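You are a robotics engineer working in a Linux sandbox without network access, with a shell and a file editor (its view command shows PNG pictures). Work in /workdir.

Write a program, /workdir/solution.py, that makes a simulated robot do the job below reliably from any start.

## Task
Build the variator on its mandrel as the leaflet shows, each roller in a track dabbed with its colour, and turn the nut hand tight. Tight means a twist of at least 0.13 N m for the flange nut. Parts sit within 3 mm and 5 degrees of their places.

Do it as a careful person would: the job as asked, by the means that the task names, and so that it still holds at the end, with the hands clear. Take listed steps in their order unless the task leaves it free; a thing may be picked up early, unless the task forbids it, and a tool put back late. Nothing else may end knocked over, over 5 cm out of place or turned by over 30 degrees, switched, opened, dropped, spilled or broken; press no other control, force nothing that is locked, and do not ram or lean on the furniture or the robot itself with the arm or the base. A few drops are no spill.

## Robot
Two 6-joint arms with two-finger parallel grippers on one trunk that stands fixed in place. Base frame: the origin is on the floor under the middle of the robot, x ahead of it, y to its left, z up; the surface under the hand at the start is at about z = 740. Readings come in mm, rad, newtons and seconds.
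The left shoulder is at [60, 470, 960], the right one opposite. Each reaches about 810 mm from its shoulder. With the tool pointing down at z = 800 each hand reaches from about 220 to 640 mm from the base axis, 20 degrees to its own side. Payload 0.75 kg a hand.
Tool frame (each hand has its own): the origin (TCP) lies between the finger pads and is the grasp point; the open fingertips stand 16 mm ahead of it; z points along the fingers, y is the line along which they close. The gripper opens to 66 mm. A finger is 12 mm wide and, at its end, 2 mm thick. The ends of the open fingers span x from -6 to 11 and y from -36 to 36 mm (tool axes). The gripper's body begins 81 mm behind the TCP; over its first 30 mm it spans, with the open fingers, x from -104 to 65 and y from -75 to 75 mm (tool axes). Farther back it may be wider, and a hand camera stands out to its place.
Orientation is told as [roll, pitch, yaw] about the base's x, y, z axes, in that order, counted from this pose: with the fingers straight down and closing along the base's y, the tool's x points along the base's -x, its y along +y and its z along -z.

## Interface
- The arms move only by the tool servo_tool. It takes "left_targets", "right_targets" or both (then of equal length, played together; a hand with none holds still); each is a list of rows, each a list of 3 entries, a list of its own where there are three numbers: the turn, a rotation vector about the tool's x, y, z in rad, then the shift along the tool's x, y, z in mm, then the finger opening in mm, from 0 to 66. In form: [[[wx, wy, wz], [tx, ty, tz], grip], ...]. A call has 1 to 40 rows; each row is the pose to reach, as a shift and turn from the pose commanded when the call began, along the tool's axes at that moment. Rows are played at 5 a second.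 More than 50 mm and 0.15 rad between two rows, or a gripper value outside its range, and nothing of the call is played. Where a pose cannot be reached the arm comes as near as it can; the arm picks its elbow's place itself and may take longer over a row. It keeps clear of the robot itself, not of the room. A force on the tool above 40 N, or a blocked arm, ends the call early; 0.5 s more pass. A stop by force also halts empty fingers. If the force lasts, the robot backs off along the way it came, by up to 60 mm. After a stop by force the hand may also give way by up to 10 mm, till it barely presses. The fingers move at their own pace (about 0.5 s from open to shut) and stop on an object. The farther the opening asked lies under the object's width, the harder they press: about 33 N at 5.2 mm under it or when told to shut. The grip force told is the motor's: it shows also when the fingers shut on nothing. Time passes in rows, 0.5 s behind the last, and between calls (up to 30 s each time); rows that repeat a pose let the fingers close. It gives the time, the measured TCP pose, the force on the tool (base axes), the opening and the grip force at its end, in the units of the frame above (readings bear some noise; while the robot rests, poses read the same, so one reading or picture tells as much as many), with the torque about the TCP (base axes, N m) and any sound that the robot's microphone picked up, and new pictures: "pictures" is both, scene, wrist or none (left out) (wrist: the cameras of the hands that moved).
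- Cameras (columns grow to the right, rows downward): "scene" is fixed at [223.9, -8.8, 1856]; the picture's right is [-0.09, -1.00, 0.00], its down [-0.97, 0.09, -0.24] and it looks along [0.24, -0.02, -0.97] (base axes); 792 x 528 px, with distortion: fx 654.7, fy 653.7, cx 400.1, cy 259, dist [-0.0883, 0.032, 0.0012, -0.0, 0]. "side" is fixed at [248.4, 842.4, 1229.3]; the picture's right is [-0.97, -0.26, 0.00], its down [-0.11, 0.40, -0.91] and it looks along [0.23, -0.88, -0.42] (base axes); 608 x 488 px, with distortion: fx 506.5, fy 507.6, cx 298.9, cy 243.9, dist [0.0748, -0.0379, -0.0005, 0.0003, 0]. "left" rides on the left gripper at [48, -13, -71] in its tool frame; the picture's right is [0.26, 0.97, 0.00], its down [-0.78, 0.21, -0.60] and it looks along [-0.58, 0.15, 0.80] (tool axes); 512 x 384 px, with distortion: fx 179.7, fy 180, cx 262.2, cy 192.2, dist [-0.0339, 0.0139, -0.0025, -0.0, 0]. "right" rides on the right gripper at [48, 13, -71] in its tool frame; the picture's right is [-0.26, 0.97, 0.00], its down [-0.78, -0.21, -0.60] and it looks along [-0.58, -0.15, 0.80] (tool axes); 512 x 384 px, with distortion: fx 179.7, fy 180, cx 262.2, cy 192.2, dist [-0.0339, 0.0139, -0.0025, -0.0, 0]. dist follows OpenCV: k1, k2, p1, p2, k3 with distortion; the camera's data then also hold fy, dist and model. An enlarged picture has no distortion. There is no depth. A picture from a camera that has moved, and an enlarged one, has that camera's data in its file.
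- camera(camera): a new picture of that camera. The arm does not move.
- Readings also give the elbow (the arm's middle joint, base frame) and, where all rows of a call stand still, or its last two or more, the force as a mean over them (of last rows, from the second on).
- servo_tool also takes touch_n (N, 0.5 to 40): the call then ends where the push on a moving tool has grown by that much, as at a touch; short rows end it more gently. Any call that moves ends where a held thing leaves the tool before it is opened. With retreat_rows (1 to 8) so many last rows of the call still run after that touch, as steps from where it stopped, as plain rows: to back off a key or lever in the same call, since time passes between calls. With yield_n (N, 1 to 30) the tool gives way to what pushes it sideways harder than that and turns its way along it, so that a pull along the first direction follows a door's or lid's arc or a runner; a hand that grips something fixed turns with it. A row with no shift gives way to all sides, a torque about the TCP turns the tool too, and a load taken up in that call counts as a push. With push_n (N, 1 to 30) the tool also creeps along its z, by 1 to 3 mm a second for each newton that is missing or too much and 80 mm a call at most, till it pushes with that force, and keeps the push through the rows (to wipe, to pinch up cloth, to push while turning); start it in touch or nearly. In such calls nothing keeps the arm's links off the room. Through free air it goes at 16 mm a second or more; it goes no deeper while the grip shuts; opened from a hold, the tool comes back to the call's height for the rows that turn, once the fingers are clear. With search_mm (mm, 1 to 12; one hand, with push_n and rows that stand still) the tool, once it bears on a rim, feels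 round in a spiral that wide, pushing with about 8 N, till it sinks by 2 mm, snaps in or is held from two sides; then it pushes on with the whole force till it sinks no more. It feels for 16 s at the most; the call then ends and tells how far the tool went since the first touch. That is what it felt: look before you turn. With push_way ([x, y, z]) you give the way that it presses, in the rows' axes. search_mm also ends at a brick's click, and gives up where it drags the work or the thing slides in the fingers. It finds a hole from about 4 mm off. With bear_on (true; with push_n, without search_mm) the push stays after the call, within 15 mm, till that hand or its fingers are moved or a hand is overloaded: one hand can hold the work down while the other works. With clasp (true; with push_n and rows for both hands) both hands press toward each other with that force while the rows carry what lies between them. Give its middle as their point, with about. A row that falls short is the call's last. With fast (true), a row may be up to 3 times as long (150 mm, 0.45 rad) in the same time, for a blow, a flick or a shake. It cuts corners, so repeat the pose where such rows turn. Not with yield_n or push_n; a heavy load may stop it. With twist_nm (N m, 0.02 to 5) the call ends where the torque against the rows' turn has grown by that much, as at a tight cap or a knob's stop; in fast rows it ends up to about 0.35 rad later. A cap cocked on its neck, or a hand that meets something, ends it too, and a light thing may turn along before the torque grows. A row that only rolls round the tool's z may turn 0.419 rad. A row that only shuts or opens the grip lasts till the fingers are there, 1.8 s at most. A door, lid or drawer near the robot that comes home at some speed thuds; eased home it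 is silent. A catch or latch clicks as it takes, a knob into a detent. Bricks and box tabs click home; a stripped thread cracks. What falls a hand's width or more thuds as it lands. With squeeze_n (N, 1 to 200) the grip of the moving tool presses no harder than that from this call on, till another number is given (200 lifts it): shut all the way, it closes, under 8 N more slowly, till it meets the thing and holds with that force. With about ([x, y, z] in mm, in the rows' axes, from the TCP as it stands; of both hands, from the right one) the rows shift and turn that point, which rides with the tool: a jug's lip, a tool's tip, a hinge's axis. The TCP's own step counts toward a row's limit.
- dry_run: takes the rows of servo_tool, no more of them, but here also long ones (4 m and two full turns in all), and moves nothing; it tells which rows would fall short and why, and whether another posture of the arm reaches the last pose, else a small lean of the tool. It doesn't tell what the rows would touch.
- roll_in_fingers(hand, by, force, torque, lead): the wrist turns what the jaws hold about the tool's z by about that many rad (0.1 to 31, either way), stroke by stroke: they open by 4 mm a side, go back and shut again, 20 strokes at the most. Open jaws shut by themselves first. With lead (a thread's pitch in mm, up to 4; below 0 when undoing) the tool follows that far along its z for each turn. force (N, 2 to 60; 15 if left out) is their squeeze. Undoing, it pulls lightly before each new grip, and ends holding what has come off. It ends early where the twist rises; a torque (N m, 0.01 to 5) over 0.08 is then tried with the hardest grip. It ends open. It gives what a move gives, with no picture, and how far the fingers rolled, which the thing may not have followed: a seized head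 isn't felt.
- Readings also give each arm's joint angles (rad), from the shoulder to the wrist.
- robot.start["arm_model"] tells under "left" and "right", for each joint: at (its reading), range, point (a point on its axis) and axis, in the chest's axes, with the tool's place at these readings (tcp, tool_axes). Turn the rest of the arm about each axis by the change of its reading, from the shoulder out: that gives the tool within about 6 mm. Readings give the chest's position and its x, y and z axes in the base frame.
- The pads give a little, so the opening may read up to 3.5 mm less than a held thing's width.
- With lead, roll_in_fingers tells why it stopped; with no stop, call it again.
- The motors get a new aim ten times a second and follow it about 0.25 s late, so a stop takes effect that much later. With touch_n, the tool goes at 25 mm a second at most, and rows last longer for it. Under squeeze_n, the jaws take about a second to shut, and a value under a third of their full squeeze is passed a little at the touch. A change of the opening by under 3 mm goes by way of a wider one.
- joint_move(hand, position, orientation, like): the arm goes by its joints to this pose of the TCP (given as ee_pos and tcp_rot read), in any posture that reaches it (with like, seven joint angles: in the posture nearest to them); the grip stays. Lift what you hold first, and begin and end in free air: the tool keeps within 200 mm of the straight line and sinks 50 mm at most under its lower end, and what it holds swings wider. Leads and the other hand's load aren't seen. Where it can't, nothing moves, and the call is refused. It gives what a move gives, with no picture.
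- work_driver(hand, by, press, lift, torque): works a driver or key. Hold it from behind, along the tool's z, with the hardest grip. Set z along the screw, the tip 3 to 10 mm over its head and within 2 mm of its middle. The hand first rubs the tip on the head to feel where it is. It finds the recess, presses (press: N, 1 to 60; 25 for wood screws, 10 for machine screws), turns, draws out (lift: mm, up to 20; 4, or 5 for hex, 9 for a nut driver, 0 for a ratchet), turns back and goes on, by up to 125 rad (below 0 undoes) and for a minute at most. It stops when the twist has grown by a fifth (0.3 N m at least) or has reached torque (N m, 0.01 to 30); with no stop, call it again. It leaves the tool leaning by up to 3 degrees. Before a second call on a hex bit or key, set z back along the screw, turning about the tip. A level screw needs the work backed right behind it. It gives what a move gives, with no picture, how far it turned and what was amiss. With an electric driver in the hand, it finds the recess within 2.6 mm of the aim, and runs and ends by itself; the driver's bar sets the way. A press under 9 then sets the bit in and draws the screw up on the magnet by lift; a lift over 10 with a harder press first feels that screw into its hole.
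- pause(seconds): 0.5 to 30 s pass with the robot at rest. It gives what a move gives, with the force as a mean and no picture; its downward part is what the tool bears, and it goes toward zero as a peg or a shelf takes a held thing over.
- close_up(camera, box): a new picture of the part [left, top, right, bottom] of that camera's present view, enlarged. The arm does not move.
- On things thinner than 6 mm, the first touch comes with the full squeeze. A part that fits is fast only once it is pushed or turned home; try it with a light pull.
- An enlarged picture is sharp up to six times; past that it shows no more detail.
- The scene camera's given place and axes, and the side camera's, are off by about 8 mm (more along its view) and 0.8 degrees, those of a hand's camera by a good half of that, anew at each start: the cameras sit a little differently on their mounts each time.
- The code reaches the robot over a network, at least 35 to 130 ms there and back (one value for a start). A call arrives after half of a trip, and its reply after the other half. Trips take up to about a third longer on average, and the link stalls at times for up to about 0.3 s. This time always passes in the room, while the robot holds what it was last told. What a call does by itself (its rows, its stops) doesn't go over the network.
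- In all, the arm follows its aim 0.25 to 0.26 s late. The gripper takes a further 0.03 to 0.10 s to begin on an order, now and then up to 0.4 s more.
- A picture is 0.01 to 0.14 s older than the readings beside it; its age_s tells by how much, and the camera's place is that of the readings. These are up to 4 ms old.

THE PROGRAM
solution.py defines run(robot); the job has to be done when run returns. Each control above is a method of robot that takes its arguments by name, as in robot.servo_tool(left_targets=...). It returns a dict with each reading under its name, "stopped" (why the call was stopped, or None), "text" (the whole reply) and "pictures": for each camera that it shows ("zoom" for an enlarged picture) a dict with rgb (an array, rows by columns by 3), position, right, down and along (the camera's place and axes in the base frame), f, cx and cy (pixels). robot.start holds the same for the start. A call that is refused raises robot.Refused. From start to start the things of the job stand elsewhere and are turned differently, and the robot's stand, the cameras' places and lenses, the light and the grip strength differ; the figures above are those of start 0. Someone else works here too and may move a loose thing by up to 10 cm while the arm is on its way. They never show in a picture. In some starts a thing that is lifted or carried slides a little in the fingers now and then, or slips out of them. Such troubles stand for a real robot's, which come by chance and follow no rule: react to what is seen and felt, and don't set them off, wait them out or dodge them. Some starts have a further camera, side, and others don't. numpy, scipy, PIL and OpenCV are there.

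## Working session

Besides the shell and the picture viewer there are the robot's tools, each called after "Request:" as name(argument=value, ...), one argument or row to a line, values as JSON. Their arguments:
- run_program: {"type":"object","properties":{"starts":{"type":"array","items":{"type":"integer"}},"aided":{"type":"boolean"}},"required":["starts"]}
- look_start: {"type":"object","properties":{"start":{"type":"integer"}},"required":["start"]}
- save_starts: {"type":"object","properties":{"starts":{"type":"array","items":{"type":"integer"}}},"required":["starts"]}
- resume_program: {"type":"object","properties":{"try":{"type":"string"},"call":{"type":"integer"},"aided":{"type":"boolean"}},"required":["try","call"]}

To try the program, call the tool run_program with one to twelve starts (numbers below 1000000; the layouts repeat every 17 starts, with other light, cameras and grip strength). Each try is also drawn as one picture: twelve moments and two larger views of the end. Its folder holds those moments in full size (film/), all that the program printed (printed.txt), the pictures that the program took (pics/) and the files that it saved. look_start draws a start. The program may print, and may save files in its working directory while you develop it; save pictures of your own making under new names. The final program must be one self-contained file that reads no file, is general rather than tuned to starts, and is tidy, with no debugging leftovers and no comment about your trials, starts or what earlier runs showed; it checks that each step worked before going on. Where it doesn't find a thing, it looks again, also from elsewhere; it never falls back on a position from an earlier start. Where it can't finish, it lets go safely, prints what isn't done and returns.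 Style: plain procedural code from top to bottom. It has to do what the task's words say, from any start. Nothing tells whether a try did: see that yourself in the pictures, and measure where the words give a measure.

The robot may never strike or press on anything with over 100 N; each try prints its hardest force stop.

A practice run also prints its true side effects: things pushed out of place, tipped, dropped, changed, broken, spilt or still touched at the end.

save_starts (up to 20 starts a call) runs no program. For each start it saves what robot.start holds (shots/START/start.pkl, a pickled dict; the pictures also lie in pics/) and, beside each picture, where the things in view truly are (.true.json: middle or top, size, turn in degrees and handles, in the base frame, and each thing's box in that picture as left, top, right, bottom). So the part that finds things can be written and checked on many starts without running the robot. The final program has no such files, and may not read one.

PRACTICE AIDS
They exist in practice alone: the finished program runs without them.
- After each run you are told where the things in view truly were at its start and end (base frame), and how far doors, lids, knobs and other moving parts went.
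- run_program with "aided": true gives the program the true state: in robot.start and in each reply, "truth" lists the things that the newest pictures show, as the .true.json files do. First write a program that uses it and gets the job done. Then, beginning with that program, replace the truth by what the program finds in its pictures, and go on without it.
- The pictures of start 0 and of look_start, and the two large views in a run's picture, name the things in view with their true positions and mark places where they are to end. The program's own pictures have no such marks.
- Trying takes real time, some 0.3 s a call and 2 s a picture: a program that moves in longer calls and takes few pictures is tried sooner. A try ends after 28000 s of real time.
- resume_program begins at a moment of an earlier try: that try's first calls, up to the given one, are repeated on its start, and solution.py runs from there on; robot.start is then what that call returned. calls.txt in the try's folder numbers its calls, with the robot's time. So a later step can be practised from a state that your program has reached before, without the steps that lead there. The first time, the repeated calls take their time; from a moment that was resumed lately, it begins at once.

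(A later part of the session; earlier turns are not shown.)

```bash
cd /workdir && cat dev/c_fit.py dev/b_shape.py
```

```text
# ---------------------------------------------------------------- fitting shapes to pictures

WAYS = rz(np.arange(8) * np.pi / 8)[:, :2, 0].T


def make_view(picture, T):
    soft = cv2.GaussianBlur(picture["rgb"].astype(np.float32), (0, 0), 0.9)
    grain = np.median(np.linalg.norm(soft[::4, 2::4] - soft[::4, :-2:4], axis=2)) * 0.45 + 0.15
    return dict(rgb=(soft * 64).astype(np.uint16), grain=grain, T=T, f=picture["f"], fingers=[],
                c=np.array([picture["cx"], picture["cy"]]), size=np.array(soft.shape[1::-1]))


def project(v, X):
    Y = apply(inv(v["T"]), X)
    return v["c"] + v["f"] * Y[..., :2] / np.maximum(Y[..., 2:], 1.0), Y[..., 2]


def ray(v, u):
    u = np.asarray(u, float)
    return unit(np.concatenate([(u - v["c"]) / v["f"], np.ones(u.shape[:-1] + (1,))], -1)) @ v["T"][:3, :3].T


def on_level(v, u, z):
    d = ray(v, u)
    return v["T"][:3, 3] + d * (z - v["T"][2, 3]) / np.minimum(d[..., 2:], -1e-3)


def in_sight(v, X, others):
    """Which points lie in the picture and are hidden neither by the fingers nor by the other shapes."""
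    u, depth = project(v, X)
    ok = (depth > 10) & (u > 3).all(1) & (u < v["size"] - 4).all(1)
    eye = v["T"][:3, 3]
    for m, T, shrink in v["fingers"] + [(m, T, 0.15) for m, T in others]:
        to_shape = inv(T)
        d, e = X[ok] - eye, apply(T, m["middle"]) - eye
        along = np.clip(d @ e / (d * d).sum(1), 0, 1)
        k = np.flatnonzero(ok)[np.linalg.norm(d * along[:, None] - e, axis=1) < m["radius"] - shrink]
        if len(k):
            ok[k] = ~hidden(m, apply(to_shape, X[k]), apply(to_shape, eye), shrink)
    return ok


def seen_edges(v, m, T, others=()):
    """The edge points of a shape that a view shows, fewer of them where an edge is foreshortened."""
    eye = apply(inv(T), v["T"][:3, 3])
    X, D = edge_points(m, eye)
    length = np.sqrt(np.maximum(1 - (unit(X - eye) * D).sum(1) ** 2, 0))
    ok = np.diff(np.floor(np.cumsum(np.minimum(1.15 * length, 1))), prepend=0) > 0
    ok[ok] = in_sight(v, apply(T, X[ok]), [(m, T)] + list(others))
    if "explained" in v:
        ok[ok] = v["explained"][tuple(project(v, apply(T, X[ok]))[0].round().astype(int).T[::-1])] == 0
    return X[ok], D[ok]


def without_edges_of(v, solids):
    """The view, with the edges of known things ruled out as evidence for another."""
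    explained = np.zeros(v["size"][::-1], np.uint8)
    for n, (m, T) in enumerate(solids):
        X, D = seen_edges(v, m, T, solids[:n] + solids[n + 1:])
        ends = project(v, apply(T, np.stack([X - 0.6 * m["step"] * D, X + 0.6 * m["step"] * D], 1)))[0]
        if len(X):
            cv2.polylines(explained, list(ends.round().astype(np.int32)), False, 1, int(1 + v["f"] / np.linalg.norm(apply(T, X[0]) - v["T"][:3, 3])))
    return dict(v, explained=explained)


def edge_lines(v, X, D):
    """Where edge points fall in the picture, and the normals of their edges there."""
    u, depth = project(v, X)
    t = unit(project(v, X + 0.1 * D)[0] - u)
    return u, np.stack([-t[:, 1], t[:, 0]], 1), depth


def sample(v, u):
    u = u.astype(np.float32)
    return cv2.remap(v["rgb"], u[..., 0], u[..., 1], cv2.INTER_LINEAR, borderMode=cv2.BORDER_REPLICATE) / np.float32(64)


def match_edges(v, u, n, sigma):
    """For each edge point, the likeliest edge of the picture along its normal: its offset and its weight."""
    reach = int(2.5 * sigma + 3)
    s = np.arange(-reach, reach + 1.0)
    at, side = u[:, None] + s[:, None] * n[:, None], n[:, None, ::-1] * [1, -1]
    left, right = sample(v, at + side), sample(v, at - side)
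    across = left + right + sample(v, at)
    g = np.sqrt(((across[:, 2:] - across[:, :-2]) ** 2).sum(2)) / 6
    astray = np.sqrt(((left - right)[:, 1:-1] ** 2).sum(2)) / 2
    s = s[1:-1]
    a, b, c = g[:, :-2], g[:, 1:-1], g[:, 2:]
    peak = (b >= a) & (b > c) & (astray[:, 1:-1] < 0.6 * b)
    offset = s[1:-1] + np.clip(0.5 * (a - c) / np.minimum(a - 2 * b + c, -1e-6), -0.5, 0.5)
    weight = peak * b * b / (b * b + (5 * v["grain"]) ** 2) * np.exp(-0.5 * (offset / sigma) ** 2)
    k = np.arange(len(u)), weight.argmax(1)
    return offset[k], weight[k]


def edge_jacobian(v, X, u, n, depth, pivot):
    """How the edges move along their normals when the shape shifts or turns about the pivot."""
    w = (u - v["c"]) / v["f"]
    g = np.column_stack([n, -(n * w).sum(1)]) * (v["f"] / depth)[:, None] @ v["T"][:3, :3].T
    return np.hstack([g, np.cross(X - pivot, g)])


def nudge(T, d, pivot):
    R = turn(d[3:])
    return pose(pivot + d[:3] + R @ (T[:3, 3] - pivot), R @ T[:3, :3])


def spread(xy, z, tilt, yaw):
    """The weights of a belief about a pose, from its spreads in mm and degrees."""
    return np.diag(1 / np.r_[xy, xy, z, np.radians([tilt, tilt, yaw])] ** 2)


def fit(views, m, T, belief, others=(), sigmas=(4, 2.5, 1.6, 1.1, 1.0), expected=None):
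    """Moves a shape till its edges lie on those of the pictures.

    Gives the pose, the share of its edges that were found (less if these all run one way), how many were in sight,
    and the weights of the result."""
    expected = T if expected is None else expected
    score, count, H = 0.0, 0, np.zeros((6, 6))
    for k, sigma in enumerate(sigmas):
        if k % 2 == 0:
            seen = [seen_edges(v, m, T, others) for v in views]
        count = sum(len(X) for X, _ in seen)
        if count < 8:
            return T, 0.0, count, H
        for _ in range(2):
            pivot = apply(T, m["middle"])
            H, b, score = np.zeros((6, 6)), np.zeros(6), 0.0
            for v, (X, D) in zip(views, seen):
                if len(X):
                    X = apply(T, X)
                    u, n, depth = edge_lines(v, X, D @ T[:3, :3].T)
                    offset, weight = match_edges(v, u, n, sigma)
                    J = edge_jacobian(v, X, u, n, depth, pivot)
                    ways = (n @ WAYS) ** 2
                    score += (weight.sum() + len(X) * ((weight @ ways + 2 * weight.mean()) / (ways.sum(0) + 2)).min()) / count / 2
                    weight = weight * min(1, 60 / len(X)) / (0.25 * sigma ** 2 + (0.06 * v["f"] / depth) ** 2)
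                    H += J.T * weight @ J
                    b += J.T * weight @ offset
            back = np.r_[apply(expected, m["middle"]) - pivot, cv2.Rodrigues(expected[:3, :3] @ T[:3, :3].T)[0][:, 0]]
            T = nudge(T, np.linalg.solve(H + belief, b + belief @ back), pivot)
    return T, score, count, H


def edge_maps(v, shrink):
    """How strongly the picture, made smaller, shows an edge near each pixel, for each of eight directions."""
    if ("maps", shrink) not in v:
        small = cv2.resize(v["rgb"], None, fx=1 / shrink, fy=1 / shrink, interpolation=cv2.INTER_AREA) / np.float32(64)
        gx, gy = cv2.Sobel(small, -1, 1, 0, scale=0.125), cv2.Sobel(small, -1, 0, 1, scale=0.125)
        xx, yy, xy = (gx * gx).sum(2), (gy * gy).sum(2), (gx * gy).sum(2)
        power = xx + yy + 1e-6
        floor = (5 * v["grain"] * np.sqrt(shrink)) ** 2
        strength = power / (power + floor + 0.35 * cv2.dilate(power, np.ones((5, 5))))
        maps = []
        for a in np.arange(8) * np.pi / 4:
            agree = np.maximum(((xx - yy) * np.float32(np.cos(a)) + 2 * xy * np.float32(np.sin(a))) / power, 0)
            near = cv2.GaussianBlur(strength * agree ** 2, (0, 0), 0.7)
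            maps.append(near - 0.6 * cv2.blur(near, (9, 9)))
        v["maps", shrink] = np.array(maps)
    return v["maps", shrink]


def search(v, m, guesses, reach, others=(), shrink=2, most=120):
    """Slides each guessed pose up to reach mm across the picture; gives (score, pose), best first."""
    found = []
    maps = edge_maps(v, shrink)
    for T in guesses:
        X, D = seen_edges(v, m, T, others)
        if len(X) < 8:
            continue
        k = np.linspace(0, len(X) - 1, min(most, len(X))).astype(int)
        u, n, depth = edge_lines(v, apply(T, X[k]), D[k] @ T[:3, :3].T)
        r = int(min(reach * v["f"] / np.median(depth) / shrink, 90)) + 1
        if ("padded", shrink, r) not in v:
            v["padded", shrink, r] = np.pad(maps, ((0, 0), (r + 1, r + 1), (r + 1, r + 1)))
        padded = v["padded", shrink, r]
        total = np.zeros((2 * r + 1, 2 * r + 1), np.float32)
        way = np.round(np.arctan2(n[:, 1], n[:, 0]) * 8 / np.pi).astype(int) % 8
        for w, (x, y) in zip(way, np.round((u + 0.5) / shrink - 0.5).astype(int) + 1):
            total += padded[w, y:y + 2 * r + 1, x:x + 2 * r + 1]
        y, x = np.unravel_index(total.argmax(), total.shape)
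        middle = apply(T, m["middle"])
        to = project(v, middle)[0] + np.array([x - r, y - r]) * shrink
        found.append((total[y, x] / len(k), shifted(T, slide(v, middle, to))))
    return sorted(found, key=lambda f: -f[0])


def slide(v, X, u):
    """The shift that brings a point to a pixel: level where the view is steep enough, else across the view."""
    d, eye = ray(v, u), v["T"][:3, 3]
    return (on_level(v, u, X[2]) if d[2] < -0.35 else eye + d * np.linalg.norm(X - eye)) - X


# ---------------------------------------------------------------- shapes

BLOCK_EDGES = np.array([(0, 1), (1, 2), (2, 3), (3, 0), (4, 5), (5, 6), (6, 7), (7, 4), (0, 4), (1, 5), (2, 6), (3, 7)])
BLOCK_FACES = np.array([(0, 1, 2), (4, 5, 6), (0, 1, 5), (1, 2, 6), (2, 3, 7), (3, 0, 4)])


def block(x0, x1, y0, y1, z0, z1, yaw=0.0):
    """The eight corners of a box, lower four first, turned about z."""
    return np.array([(x, y, z) for z in (z0, z1) for x, y in ((x0, y0), (x1, y0), (x1, y1), (x0, y1))], float) @ rz(yaw).T


def outline(points, closed=True):
    points = np.array(points, float)
    return [(points[k - 1], points[k]) for k in range(0 if closed else 1, len(points))]


def shape(tubes=(), blocks=(), circles=(), sides=(), lines=(), step=1.0):
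    """A solid (tubes and convex blocks) with points along the edges that show in a picture.

    tubes: inner radius, outer radius, z0, z1[, x, y]; circles: radius, z[, x, y[, first and last angle]];
    sides: radius, z0, z1[, x, y] of round walls, whose outlines depend on the view; lines: pairs of points."""
    X, D, S = [np.zeros((0, 3))], [np.zeros((0, 3))], [np.zeros((0, 4))]
    for c in circles:
        r, z, x, y, a0, a1 = tuple(c) + (0, 0, 0, 0, 0, 2 * np.pi)[len(c):]
        n = max(6, round((a1 - a0) * round(r) / step))
        a = a0 + (a1 - a0) * (np.arange(n) + 0.5) / n
        X.append(np.stack([x + r * np.cos(a), y + r * np.sin(a), z + 0 * a], 1))
        D.append(np.stack([-np.sin(a), np.cos(a), 0 * a], 1))
    for a, b in lines:
        a, b = np.array(a, float), np.array(b, float)
        n = max(1, round(round(np.linalg.norm(b - a)) / step))
        X.append(a + np.outer((np.arange(n) + 0.5) / n, b - a))
        D.append(np.tile(unit(b - a), (n, 1)))
    for s in sides:
        r, z0, z1, x, y = (tuple(s) + (0, 0))[:5]
        n = max(1, round(round(z1 - z0) / step))
        S += [[(x, y, z0 + (z1 - z0) * (k + 0.5) / n, r * sign) for k in range(n) for sign in (-1, 1)]]
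    corners = np.array(blocks, float).reshape(-1, 8, 3)
    F = corners[:, BLOCK_FACES]
    normal = unit(np.cross(F[:, :, 1] - F[:, :, 0], F[:, :, 2] - F[:, :, 0]))
    normal *= np.sign(((F[:, :, 0] - corners.mean(1)[:, None]) * normal).sum(2))[..., None]
    tubes = np.array([(tuple(t) + (0, 0))[:6] for t in tubes], float).reshape(-1, 6)
    a = np.arange(24) * np.pi / 12
    hull = np.vstack([corners.reshape(-1, 3)] + [np.stack([x + r * np.cos(a), y + r * np.sin(a), z + 0 * a], 1)
                                                 for _, r, z0, z1, x, y in tubes for z in (z0, z1)])
    middle = (hull.min(0) + hull.max(0)) / 2
    return dict(X=np.vstack(X), D=np.vstack(D), step=step, sides=np.vstack(S), tubes=tubes, normal=normal,
                offset=(normal * F[:, :, 0]).sum(2), hull=hull, middle=middle, half=hull.max(0) - middle,
                radius=np.linalg.norm(hull - middle, axis=1).max())


def distance(m, X):
    """How far points lie outside a shape (below zero inside), in the shape's frame."""
    d = np.full(len(X), 1e3)
    for r0, r1, z0, z1, x, y in m["tubes"]:
        r = np.hypot(X[:, 0] - x, X[:, 1] - y)
        a = np.maximum(r - r1, r0 - r) if r0 else r - r1
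        b = np.maximum(z0 - X[:, 2], X[:, 2] - z1)
        d = np.minimum(d, np.where((a > 0) & (b > 0), np.hypot(a, b), np.maximum(a, b)))
    for normal, offset in zip(m["normal"], m["offset"]):
        d = np.minimum(d, (normal @ X.T - offset[:, None]).max(0))
    return d


def hidden(m, X, eye, shrink=0.15):
    """Which points the shape hides from the eye, both given in the shape's frame."""
    V = unit(eye - X) + 1e-9
    far = np.linalg.norm(eye - X, axis=1)
    out = np.zeros(len(X), bool)
    a = V[:, 0] ** 2 + V[:, 1] ** 2
    for r0, r1, z0, z1, x, y in m["tubes"]:
        px, py = X[:, 0] - x, X[:, 1] - y
        mid = -(px * V[:, 0] + py * V[:, 1]) / a
        miss = (px + mid * V[:, 0]) ** 2 + (py + mid * V[:, 1]) ** 2
        outer = np.sqrt(np.maximum((r1 - shrink) ** 2 - miss, 0) / a)
        inner = np.sqrt(np.maximum((r0 + shrink) ** 2 * (r0 > 0) - miss, 0) / a)
        ta, tb = (z0 + shrink - X[:, 2]) / V[:, 2], (z1 - shrink - X[:, 2]) / V[:, 2]
        t0 = np.maximum(np.maximum(np.minimum(ta, tb), mid - outer), 0)
        t1 = np.minimum(np.minimum(np.maximum(ta, tb), mid + outer), far)
        out |= (t1 > t0) & ((t0 < mid - inner) | (t1 > mid + inner))
    if len(m["normal"]):
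        rate = m["normal"] @ V.T
        t = (m["offset"][..., None] - shrink - m["normal"] @ X.T) / rate
        t0 = np.where(rate < 0, t, 0).max(1).clip(0)
        out |= (np.minimum(np.where(rate > 0, t, 1e9).min(1), far) > t0).any(0)
    return out


def edge_points(m, eye):
    """All edge points of a shape with their directions, the outlines of its round walls included."""
    s = m["sides"]
    v = eye[:2] - s[:, :2]
    a = np.arctan2(v[:, 1], v[:, 0]) + np.sign(s[:, 3]) * np.arccos(np.minimum(np.abs(s[:, 3]) / np.hypot(*v.T), 1))
    walls = s[:, :3] + np.abs(s[:, 3:]) * np.stack([np.cos(a), np.sin(a), 0 * a], 1)
    return np.vstack([m["X"], walls]), np.vstack([m["D"], np.tile(UP, (len(s), 1))])
```

```bash
cd /workdir && cat dev/e_parts.py dev/e_world.py; cat nt.py; cat dv.py
```

```text
# ---------------------------------------------------------------- the parts, in mm, each standing on its origin

THIRD = 2 * np.pi / 3
TRACKS = np.pi / 6 + np.arange(6) * np.pi / 3
DAB = np.array([45.96, 0.0, 25.15])


def mandrel_shape():
    base = block(-75, 75, -65, 65, 2.9, 14.9)
    cone = [(0, r, 49, 62.9 - 0.214 * r) for r in (15, 22, 30, 40, 50)]
    return shape(tubes=[(0, 59.16, 47.86, 50.29), (0, 48, 26, 48), (0, 7, 52, 123.9), (0, 5.6, 122, 136.6)] + cone, blocks=[base],
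                 lines=base[BLOCK_EDGES], circles=[(59.16, 50.29), (59.16, 47.86), (7, 60.7), (4.8, 137.5)],
                 sides=[(7, 62, 122), (5.87, 126, 136)], step=2)


def pulley_shape():
    blocks = [block(42.6, 52.9, -1.9, 1.9, 15, 45.3, k * THIRD) for k in range(3)]
    lines = [e for b in blocks for e in b[BLOCK_EDGES[[4, 5, 6, 7, 8, 11]]]]
    a = np.arange(12) * np.pi / 6
    dab = DAB + 4.68 * np.stack([0.736 * np.cos(a), np.sin(a), 0.677 * np.cos(a)], 1)
    for yaw in TRACKS:
        walls = [block(18.2, 49, 7.7 * s, 9.9 * s, 8, 22.2, yaw) for s in (-1, 1)]
        stop = block(16.2, 20.4, -7.5, 7.5, 8, 22.2, yaw)
        ramp = block(34.2, 51.9, -7.5, 7.5, 8, 14.0, yaw)
        ramp[[5, 6], 2] = 30.3
        blocks += walls + [stop, ramp]
        lines += outline(dab @ rz(yaw).T) + list(stop[BLOCK_EDGES[[5]]]) + list(ramp[BLOCK_EDGES[[4, 5, 6]]])
        lines += [e for b in walls for e in b[BLOCK_EDGES[[4, 6]]]]
    return shape(tubes=[(52.1, 55.4, 12, 36.26), (40, 59, 11, 13.7), (12.35, 16.45, 0, 33.3), (16, 40, 6, 13.7)], blocks=blocks, lines=lines,
                 circles=[(52.1, 36.26), (55.4, 36.26), (59, 11), (59, 13.7), (55.4, 13.7), (12.35, 33.3), (16.45, 33.3)],
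                 sides=[(55.4, 14, 36), (16.45, 22, 33)], step=2)


def plate_shape():
    gap = np.arcsin(6.66 / 50)
    a = np.linspace(gap, THIRD - gap, 7)
    outer = 50 * np.stack([np.cos(a), np.sin(a)], 1)
    inner = np.vstack([[36, 6.66], 0.72 * outer[1:-1], rz(THIRD)[:2, :2] @ [36, -6.66]])
    blocks, lines, circles = [], [], [(14.92, 18), (14.92, 10.24), (8.08, 18)]
    for k in range(3):
        R = rz(k * THIRD).T
        blocks += [np.array([(*u, z) for z in (0, 2.5) for u in (inner[i], outer[i], outer[i + 1], inner[i + 1])]) @ R for i in range(6)]
        for z in (0.1, 2.5):
            lines += outline(np.array([(49.55, 6.66, z), (38.87, 6.66, z), (38.87, -6.66, z), (49.55, -6.66, z)]) @ R, False)
            circles.append((50, z, 0, 0, k * THIRD + gap, (k + 1) * THIRD - gap))
    return shape(tubes=[(7.3, 14.92, 7.7, 18), (28, 38.87, 0, 2.5), (20, 29, 2, 5), (14, 22, 4, 7.5), (12, 17, 7, 9.5)],
                 blocks=blocks, lines=lines, circles=circles, sides=[(14.92, 10.5, 17.5)], step=1.5)


def ring_shape(bore, radius, height):
    return shape(tubes=[(bore, radius, 0, height)], circles=[(r, z) for r in (bore, radius) for z in (0, height)], step=1.2)


def boss_shape():
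    return shape(tubes=[(7.35, 12, 0.9, 45.1), (8.2, 11.2, 0, 46)], sides=[(12, 1, 45)], step=1.2,
                 circles=[(r, 23 + s * z) for s in (-1, 1) for r, z in ((12.04, 22.1), (7.35, 22.1), (11.2, 23), (8.2, 23))])


def gear_shape():
    tooth = np.array([(19.05, -1.9), (21, -0.9), (21, 0.9), (19.05, 1.9)])
    lines = [e for k in range(22) for e in outline(np.insert(tooth, 2, 6.45, 1) @ rz(k * np.pi / 11).T, False)]
    return shape(tubes=[(7.4, 20, 0.5, 6.4), (8.2, 18.6, 0, 7)], lines=lines, circles=[(7.4, 6.2), (8.2, 7), (7.4, 0.8)], step=1.5)


def nut_shape():
    corners = [9.815 * rz(np.pi / 6 + k * np.pi / 3)[:, 0] for k in range(6)]
    low, high = np.add(corners, 2.6 * UP), np.add(corners, 12.3 * UP)
    return shape(tubes=[(6.4, 11.5, 0, 2), (6.4, 7.8, 12, 12.9)], blocks=[block(6.4, 8.5, -4.9, 4.9, 2, 12.3, k * np.pi / 3) for k in range(6)],
                 circles=[(11.5, 0), (11.5, 2), (6.4, 12.9), (6.4, 0)], lines=outline(high) + list(zip(low, high)))


def roller_shape():
    return shape(tubes=[(3.41, 9, -6.3, 6.3), (3.41, 8.3, -7, 7)], sides=[(9, -6, 6)],
                 circles=[(r, s * z) for s in (-1, 1) for r, z in ((8.3, 7), (6.42, 7), (3.41, 7))])


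def slider_shape():
    blocks, lines = [], []
    for back, half, z0, z1 in ((-4.43, 6, 0, 7.45), (-6.4, 9, 7.45, 15)):
        rim = np.array([(back, -half), (6.5, -half), (6.5, -2.65), (-2.1, -2.65), (-2.1, 2.65), (6.5, 2.65), (6.5, half), (back, half)])
        low, high = np.insert(rim, 2, z0, 1), np.insert(rim, 2, z1, 1)
        lines += list(zip(low, high)) + (outline(high) + outline(low[[5, 6, 7, 0, 1, 2]], False) if z0 else outline(low))
        blocks += [block(back, -2.1, -half, half, z0, z1), block(back, 6.5, 2.65, half, z0, z1), block(back, 6.5, -half, -2.65, z0, z1)]
    return shape(blocks=blocks, lines=lines)


def finger_corners(width, length):
    return [np.array([(x, side * (width / 2 + y), 15.19 - s) for s in (0, length) for x, y in (
        (-1.26 - 0.369 * s, 0.105 * s - 0.09), (8.74 + 0.192 * s, 0.105 * s - 0.09),
        (8.74 + 0.192 * s, 1.65 + 0.456 * s), (-1.26 - 0.369 * s, 1.65 + 0.456 * s))]) for side in (-1, 1)]


def fingers_shape(width):
    lines = [e for b in finger_corners(width, 38) for e in b[BLOCK_EDGES[[0, 1, 2, 3, 8, 9, 10]]]]
    return shape(blocks=finger_corners(width, 85), lines=lines, step=1.5)


def board_shape(pegs):
    top = block(-140, 140, -110, 110, 0, 9)
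    return shape(tubes=[(0, r, 9, z, x, y) for x, y, r, z in pegs], blocks=[top], lines=top[BLOCK_EDGES[4:8]], step=4)


def leaflet_shape():
    solid = block(0, 190, -209, 209, 0, 290)
    solid[[4, 7], 0] = 150
    return shape(blocks=[solid], step=3, lines=outline([(14, -210, 22), (0, -210, 2), (0, 210, 2), (14, 210, 22)], False))


def robot_shape():
    return shape(blocks=[block(-150, 195, -650, 650, 780, 845)], tubes=[(0, 90, 840, 1010, 60, y) for y in (-470, 470)])


# ---------------------------------------------------------------- how each kind of part lies, is held and is seated

def grips(width, point, inset, tilts, axes=np.eye(3), corner=True, cost=0.0):
    """Grips that close along the y of the axes, on a point that lies inset mm from the edges of the fingertips."""
    out = []
    for tilt in np.radians(tilts):
        pad = np.array([3.74 + corner * (5 - inset) * np.clip(tilt / 0.26, -1, 1), 0, 15.19 - inset])
        R = axes @ tool_axes(0, tilt)
        out.append(dict(G=pose(point - R @ pad, R), width=width, pad=pad, cost=cost))
    return out


def kind(name, m, seat, mouth, drop, holds, rests=((np.eye(3), [0]),), spins=24, flips=False, tips=(), leans=0):
    """seat, mouth: its heights on the mandrel when home and where it starts to enter; drop: from how far it finds its seat by itself;
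    rests: the turns on which it can lie, each with the yaws that look different; tips: how far off level it may be let go;
    leans: how far off level it may lie."""
    same = pose(R=rz(np.arange(spins) * 2 * np.pi / spins))
    if flips:
        same = np.concatenate([same, same @ pose(2 * m["middle"], np.diag([1, -1, -1]))])
    return dict(name=name, shape=m, seat=seat, mouth=mouth, drop=drop, grips=[dict(g, G=S @ g["G"]) for g in holds for S in same],
                rests=rests, same=same, round=spins == 24, tips=np.radians(tips), leans=np.radians(leans))


def hub_grips(width, height, inset):
    return [g for yaw in np.radians(np.arange(0, 120, 15)) for g in grips(width, [0, 0, height], inset, TILTS, rz(yaw))]


def thin_grips(radius, height):
    """Grips for a flat ring on its peg, and grips with the very tips for one that lies on the table."""
    return grips(2 * radius, [0, 0, height / 2], 3, TILTS) + grips(2 * radius, [0, 0, 1.3], 0.7, TILTS, cost=3)


TILTS = (-30, -15, 0, 15, 23, 30, 37, 44, 51, 58)
LEVEL, QUARTER = np.eye(3), np.pi / 2
ALONG_Y = np.array([[-1.0, 0, 0], [0, 0, 1], [0, 1, 0]])
SHIM = kind("copper shim", ring_shape(7.95, 16.5, 2), 60.7, 137.5, 10, thin_grips(16.5, 2))
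BOSS = kind("boss", boss_shape(), 62.7, 137.5, 6, grips(24, [0, 0, 32], 4.5, TILTS + (-60, -52, -45, 90)),
            [(LEVEL, [0]), (ALONG_Y, range(0, 180, 10))], flips=True, tips=[8])
RING = kind("red ring", ring_shape(12.63, 16.5, 3.5), 62.7, 108.7, 9, thin_grips(16.5, 3.5))
PULLEY = kind("sliding pulley face", pulley_shape(), 66.2, 108.7, 6, hub_grips(32.9, 28.8, 3.5), [(LEVEL, range(0, 120, 8))], spins=3, leans=15)
ROLLER = kind("roller", roller_shape(), 89.2, 96.5, 5.5,
              grips(14, [0, 0, 0], -1, [0], ALONG_Y, False) + grips(18, [0, 0, 0], 3, (-45, 45), cost=3),
              [(ALONG_Y, range(0, 180, 15)), (LEVEL, [0])], flips=True)
PLATE = kind("ramp plate", plate_shape(), 101, 129.8, 16, hub_grips(29.84, 15.2, 3), [(LEVEL, range(0, 120, 8))], spins=3, leans=8)
SLIDER = kind("nylon slider", slider_shape(), 96.1, 111.5, 3.2,
              [g for yaw, width, cost in ((0, 18, 0), (2, 18, 0), (1, 12.9, 1), (3, 12.9, 1))
               for height, tilts in ((11.4, range(-150, 151, 15)), (8.7, range(120, 241, 15)))
               for g in grips(width, [0, 0, height], 3, tilts, rz(yaw * QUARTER), False, cost)],
              [(R, range(0, 360, 15)) for R in (LEVEL, ry(np.pi), ry(QUARTER), ry(-QUARTER), ALONG_Y, ALONG_Y @ rz(np.pi))], spins=1, tips=[12])
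GEAR = kind("starter gear", gear_shape(), 119, 137.5, 6, grips(41.7, [0, 0, 4.8], 3, TILTS), [(LEVEL, (0, 4, 8, 12))], spins=22)
WASHER = kind("washer", ring_shape(6.8, 12.5, 2.5), 126, 137.5, 6, thin_grips(12.5, 2.5))
NUT = kind("flange nut", nut_shape(), 136.9, 140, 2.5,
           grips(17, [0, 0, 8.3], 3.5, TILTS + (-45,), rz(QUARTER))
           + grips(23, [0, 0, 1.1], 3, (-165, -150, -135, 135, 150, 165), corner=False, cost=2)
           + grips(19.4, [0, 0, 8.3], 3.5, (-105, -90, -75, -60, 60, 75, 90, 105), corner=False, cost=2),
           [(LEVEL, range(0, 60, 10)), (ry(np.radians(107)), range(0, 360, 15)), (ry(np.pi), range(0, 60, 10))], spins=6, tips=[20, 35])
KINDS = [SHIM, BOSS, RING, PULLEY, ROLLER, PLATE, SLIDER, GEAR, WASHER, NUT]
RIM_GRIPS = [g for a in np.radians(np.arange(0, 360, 15)) for side in (-QUARTER, QUARTER)
             for g in grips(3.3, rz(a) @ [53.75, 0, 33.6], 2.5, TILTS, rz(a + side))]

SPANNER_GRIPS = [g for a in np.radians(np.arange(0, 360, 10)) for g in grips(17, [0, 0, 9.4], 3.5, TILTS, rz(a))]

# Where the boards keep their parts, in the boards' frames.
STANDS = dict(left=[(SHIM, pose([-100, 70, 17])), (RING, pose([-100, -70, 17.2]))],
              right=[(GEAR, pose([45.2, -68, 15])), (WASHER, pose([106, -68, 16.5]))]
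              + [(ROLLER, pose([x, y, 18], ALONG_Y)) for x in (-104.6, -59.6) for y in (70.1, 22.1, -25.9)])
# The boards' pegs and pockets: x, y, radius and the height of the top.
PEGS = dict(left=[(-100, 70, 11, 17), (-100, -70, 14, 17), (-100, 0, 5.7, 21), (-30, 75.5, 5, 15), (30, -25, 11, 23)],
            right=[(45.2, -68, 12, 15), (106, -68, 9, 16), (42, 42, 6, 29), (-105, -76, 14, 14), (-60, -76, 14, 14), (-15, -76, 14, 14)]
            + [(x, y, 11, 12) for x in (-104.6, -59.6) for y in (70.1, 22.1, -25.9)])

# A thing whose place is not known has no pose T.
MANDREL = dict(shape=mandrel_shape(), T=None)
LEAFLET = dict(shape=leaflet_shape(), T=None)
BOARDS = {h: dict(shape=board_shape(PEGS[h]), T=None) for h in HANDS}
PARTS = [dict(kind=k, shape=k["shape"], T=None, colour=None, seated=False, last=None, missed=None, goal=None)
         for k, count in zip(KINDS, (1, 1, 1, 1, 6, 1, 3, 1, 1, 1)) for _ in range(count)]
THINGS = [dict(shape=robot_shape(), T=np.eye(4)), MANDREL, LEAFLET, *BOARDS.values(), *PARTS]


def is_any(thing, *things):
    return any(thing is t for t in things)


def parts_of(k):
    return [p for p in PARTS if p["kind"] is k]


def middle_of(thing):
    return apply(thing["T"], thing["shape"]["middle"])


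def others(*but):
    """The shapes and poses of all known things but these."""
    return [(t["shape"], t["T"]) for t in THINGS if t["T"] is not None and not is_any(t, *but)]


def gaps(X, solids, most=25.0, floor=True):
    """How far each point lies from the solids and the table, up to most."""
    d = np.minimum(X[:, 2] - TABLE, most) if floor else np.full(len(X), float(most))
    for m, T in solids:
        Y = (X - T[:3, 3]) @ T[:3, :3]
        near = np.flatnonzero((np.abs(Y - m["middle"]) < m["half"] + most).all(1))
        if len(near):
            d[near] = np.minimum(d[near], distance(m, Y[near]))
    return d


def ground(X):
    """The height of the table or board under each point."""
    z = np.full(len(X), TABLE)
    for board in BOARDS.values():
        if board["T"] is not None:
            z[(np.abs(apply(inv(board["T"]), X)[:, :2]) < [140, 110]).all(1)] = TABLE + 9
    return z


def resting(m, R, X):
    """The pose of a shape, turned by R, that lies on the ground with its middle over X."""
    points = (m["hull"] - m["middle"]) @ R.T + [X[0], X[1], 0]
    return pose([X[0], X[1], (ground(points) - points[:, 2]).max()] - R @ m["middle"], R)
"""python3 nt.py rundir tagprefix [cols w] [n1,n2..] -> pics/m.png : the notes of a run, with the fitted edges drawn"""
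from dv import *
def load_notes(run):
    out=[]; f=open(run+'/notes.pkl','rb')
    while True:
        try: out.append(pickle.load(f))
        except EOFError: return out
def view_of(run,d):
    v=dict(d['view']); rgb=cv2.imread(run+'/v%03d.png'%d['n'])[...,::-1]
    v['rgb']=make_view(dict(rgb=rgb,f=1,cx=0,cy=0),None)['rgb']; v['sharp']=rgb
    v['fingers']=[(fingers_shape(v['width']),v['tool'],-0.8)]
    return v
def sheet(ims,cols,w,out='/workdir/pics/m.png'):
    h=w*3//4; ims=[cv2.resize(i,(w,h),interpolation=cv2.INTER_AREA) for i in ims]
    ims+=[np.zeros((h,w,3),np.uint8)]*(-len(ims)%cols)
    cv2.imwrite(out,np.vstack([np.hstack(ims[k:k+cols]) for k in range(0,len(ims),cols)]))
def drawn(run,d,marks=True):
    v=view_of(run,d); v['name']=''
    items=[(THINGS[i]['shape'],T) for i,T in d['items']]
    rest=[(t['shape'],T) for t,T in zip(THINGS,d['things']) if T is not None and all(np.linalg.norm(T[:3,3]-U[:3,3])>6 or t['shape'] is not m for m,U in items)]
    im=np.ascontiguousarray(v['sharp'][...,::-1])
    for m,T in items*marks:
        X,D=seen_edges(v,m,T,rest+[it for it in items if it[1] is not T])
        if len(X)==0: continue
        u,n,_=edge_lines(v,apply(T,X),D@T[:3,:3].T); o,w=match_edges(v,u,n,1.0)
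        for p,ww in zip(u,w): cv2.circle(im,tuple((p*16).astype(int)),18,(0,255,0) if ww>0.4 else (255,0,255),-1,cv2.LINE_AA,4)
    cv2.putText(im,'%s %d %s %s'%(run.split('start')[-1],d['n'],d['tag'][:22],np.round(np.max(d['score']),2)),(3,22),0,0.8,(0,0,255),2)
    return im
exec(open('/workdir/dev/z_log.py').read().split('def say')[0])
def rd(run): return sorted(glob.glob('/workdir/runs/*'+run))[-1]
def load_ck(run,k=-1):
    restore(pickle.load(open(sorted(glob.glob(run+'/ck*.pkl'))[k],'rb')))
def log_views(run,ns=None):
    V={}
    for d in load_log(run):
        if d['tag']!='close_up': take_in(d); continue
        n=int(d['files']['zoom'][1:4])
        if ns is None or n in ns:
            p=dict(d['pictures']['zoom'],rgb=cv2.imread(run+'/'+d['files']['zoom'])[...,::-1]); V[n]=dict(hand_view(d['args']['camera'],p),n=n,sharp=p['rgb'],name=str(n))
    return V
SV=[1,2,3,4,*range(8,24),*range(27,39)]
if __name__=='__main__':
    ims=[]
    for run in sys.argv[1].split(','):
        run=sorted(glob.glob('/workdir/runs/*'+run))[-1]
        N=[d for d in load_notes(run) if d['tag'].startswith(sys.argv[2])]
        if len(sys.argv)>5: N=[d for d in N if d['n'] in eval(sys.argv[5]+',')]
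        ims+=[drawn(run,d) for d in N]
    print(len(ims)); sheet(ims,int(sys.argv[3]),int(sys.argv[4]))
import sys,glob,pickle,time
import numpy as np,cv2
from lg import load_log
from mont import mont
np.set_printoptions(linewidth=200,suppress=True,precision=2)
import os
for f in ('a_base','b_shape','c_fit','e_parts','e_world','d_arm','f_calib','g_move','g_survey','h_find','h_plan','i_do'):
    if os.path.exists(f'/workdir/dev/{f}.py'): exec(compile(open(f'/workdir/dev/{f}.py').read(),f'dev/{f}.py','exec'))
camT=camera_pose
def raw(v): return (v['rgb']//64).astype(np.uint8)
def draw(v,items,scale=1,others=()):
    im=cv2.resize(np.ascontiguousarray(raw(v)[...,::-1]),None,fx=scale,fy=scale,interpolation=cv2.INTER_CUBIC)
    for m,T in items:
        X,D=seen_edges(v,m,T,others)
        if len(X)==0: continue
        u,n,_=edge_lines(v,apply(T,X),D@T[:3,:3].T); o,w=match_edges(v,u,n,1.0)
        for p,ww in zip(u,w): cv2.circle(im,tuple((((p+0.5)*scale-0.5)*16).astype(int)),14,(0,255,0) if ww>0.4 else (255,0,255),-1,cv2.LINE_AA,4)
    cv2.putText(im,v.get('name',''),(3,14),0,0.5,(0,0,255),1)
    return im
def rundir(s): return glob.glob(f'/workdir/runs/01[34]_start{s}')[0]
def load_survey(s):
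    run=rundir(s); L=load_log(run); V={}
    SIGHTINGS.clear()
    for h in HANDS:
        CAL[h].update(error=np.zeros(18), belief=np.diag(ERROR_SPREAD ** -2), expected=np.zeros(18))
        d=[d for d in L if d['tag']=='servo_tool' and h in d['pictures']][0]
        CAL[h]['mount']=inv(pose(d[h+'_ee_pos'],Rotation.from_euler('xyz',d[h+'_tcp_rot']).as_matrix()@DOWN))@camT(d['pictures'][h])
    for d in L:
        if d['tag']=='servo_tool': take_in(d)
        if d['tag']=='close_up':
            kind,h=d['label'].split(); p=dict(d['pictures']['zoom']); p['rgb']=cv2.imread(run+'/'+d['files']['zoom'])[...,::-1]
            v=hand_view(h,p); v['name']=f"{s}/{d['files']['zoom'][1:4]}"; V.setdefault(kind,[]).append(v)
    return V,L[0]['truth']
def truth_pose(t): return shifted(pose(t['centre'],rz(np.radians(t['yaw']))),[0,0,-t['size'][2]/2])
def note(*a,**k): pass
```

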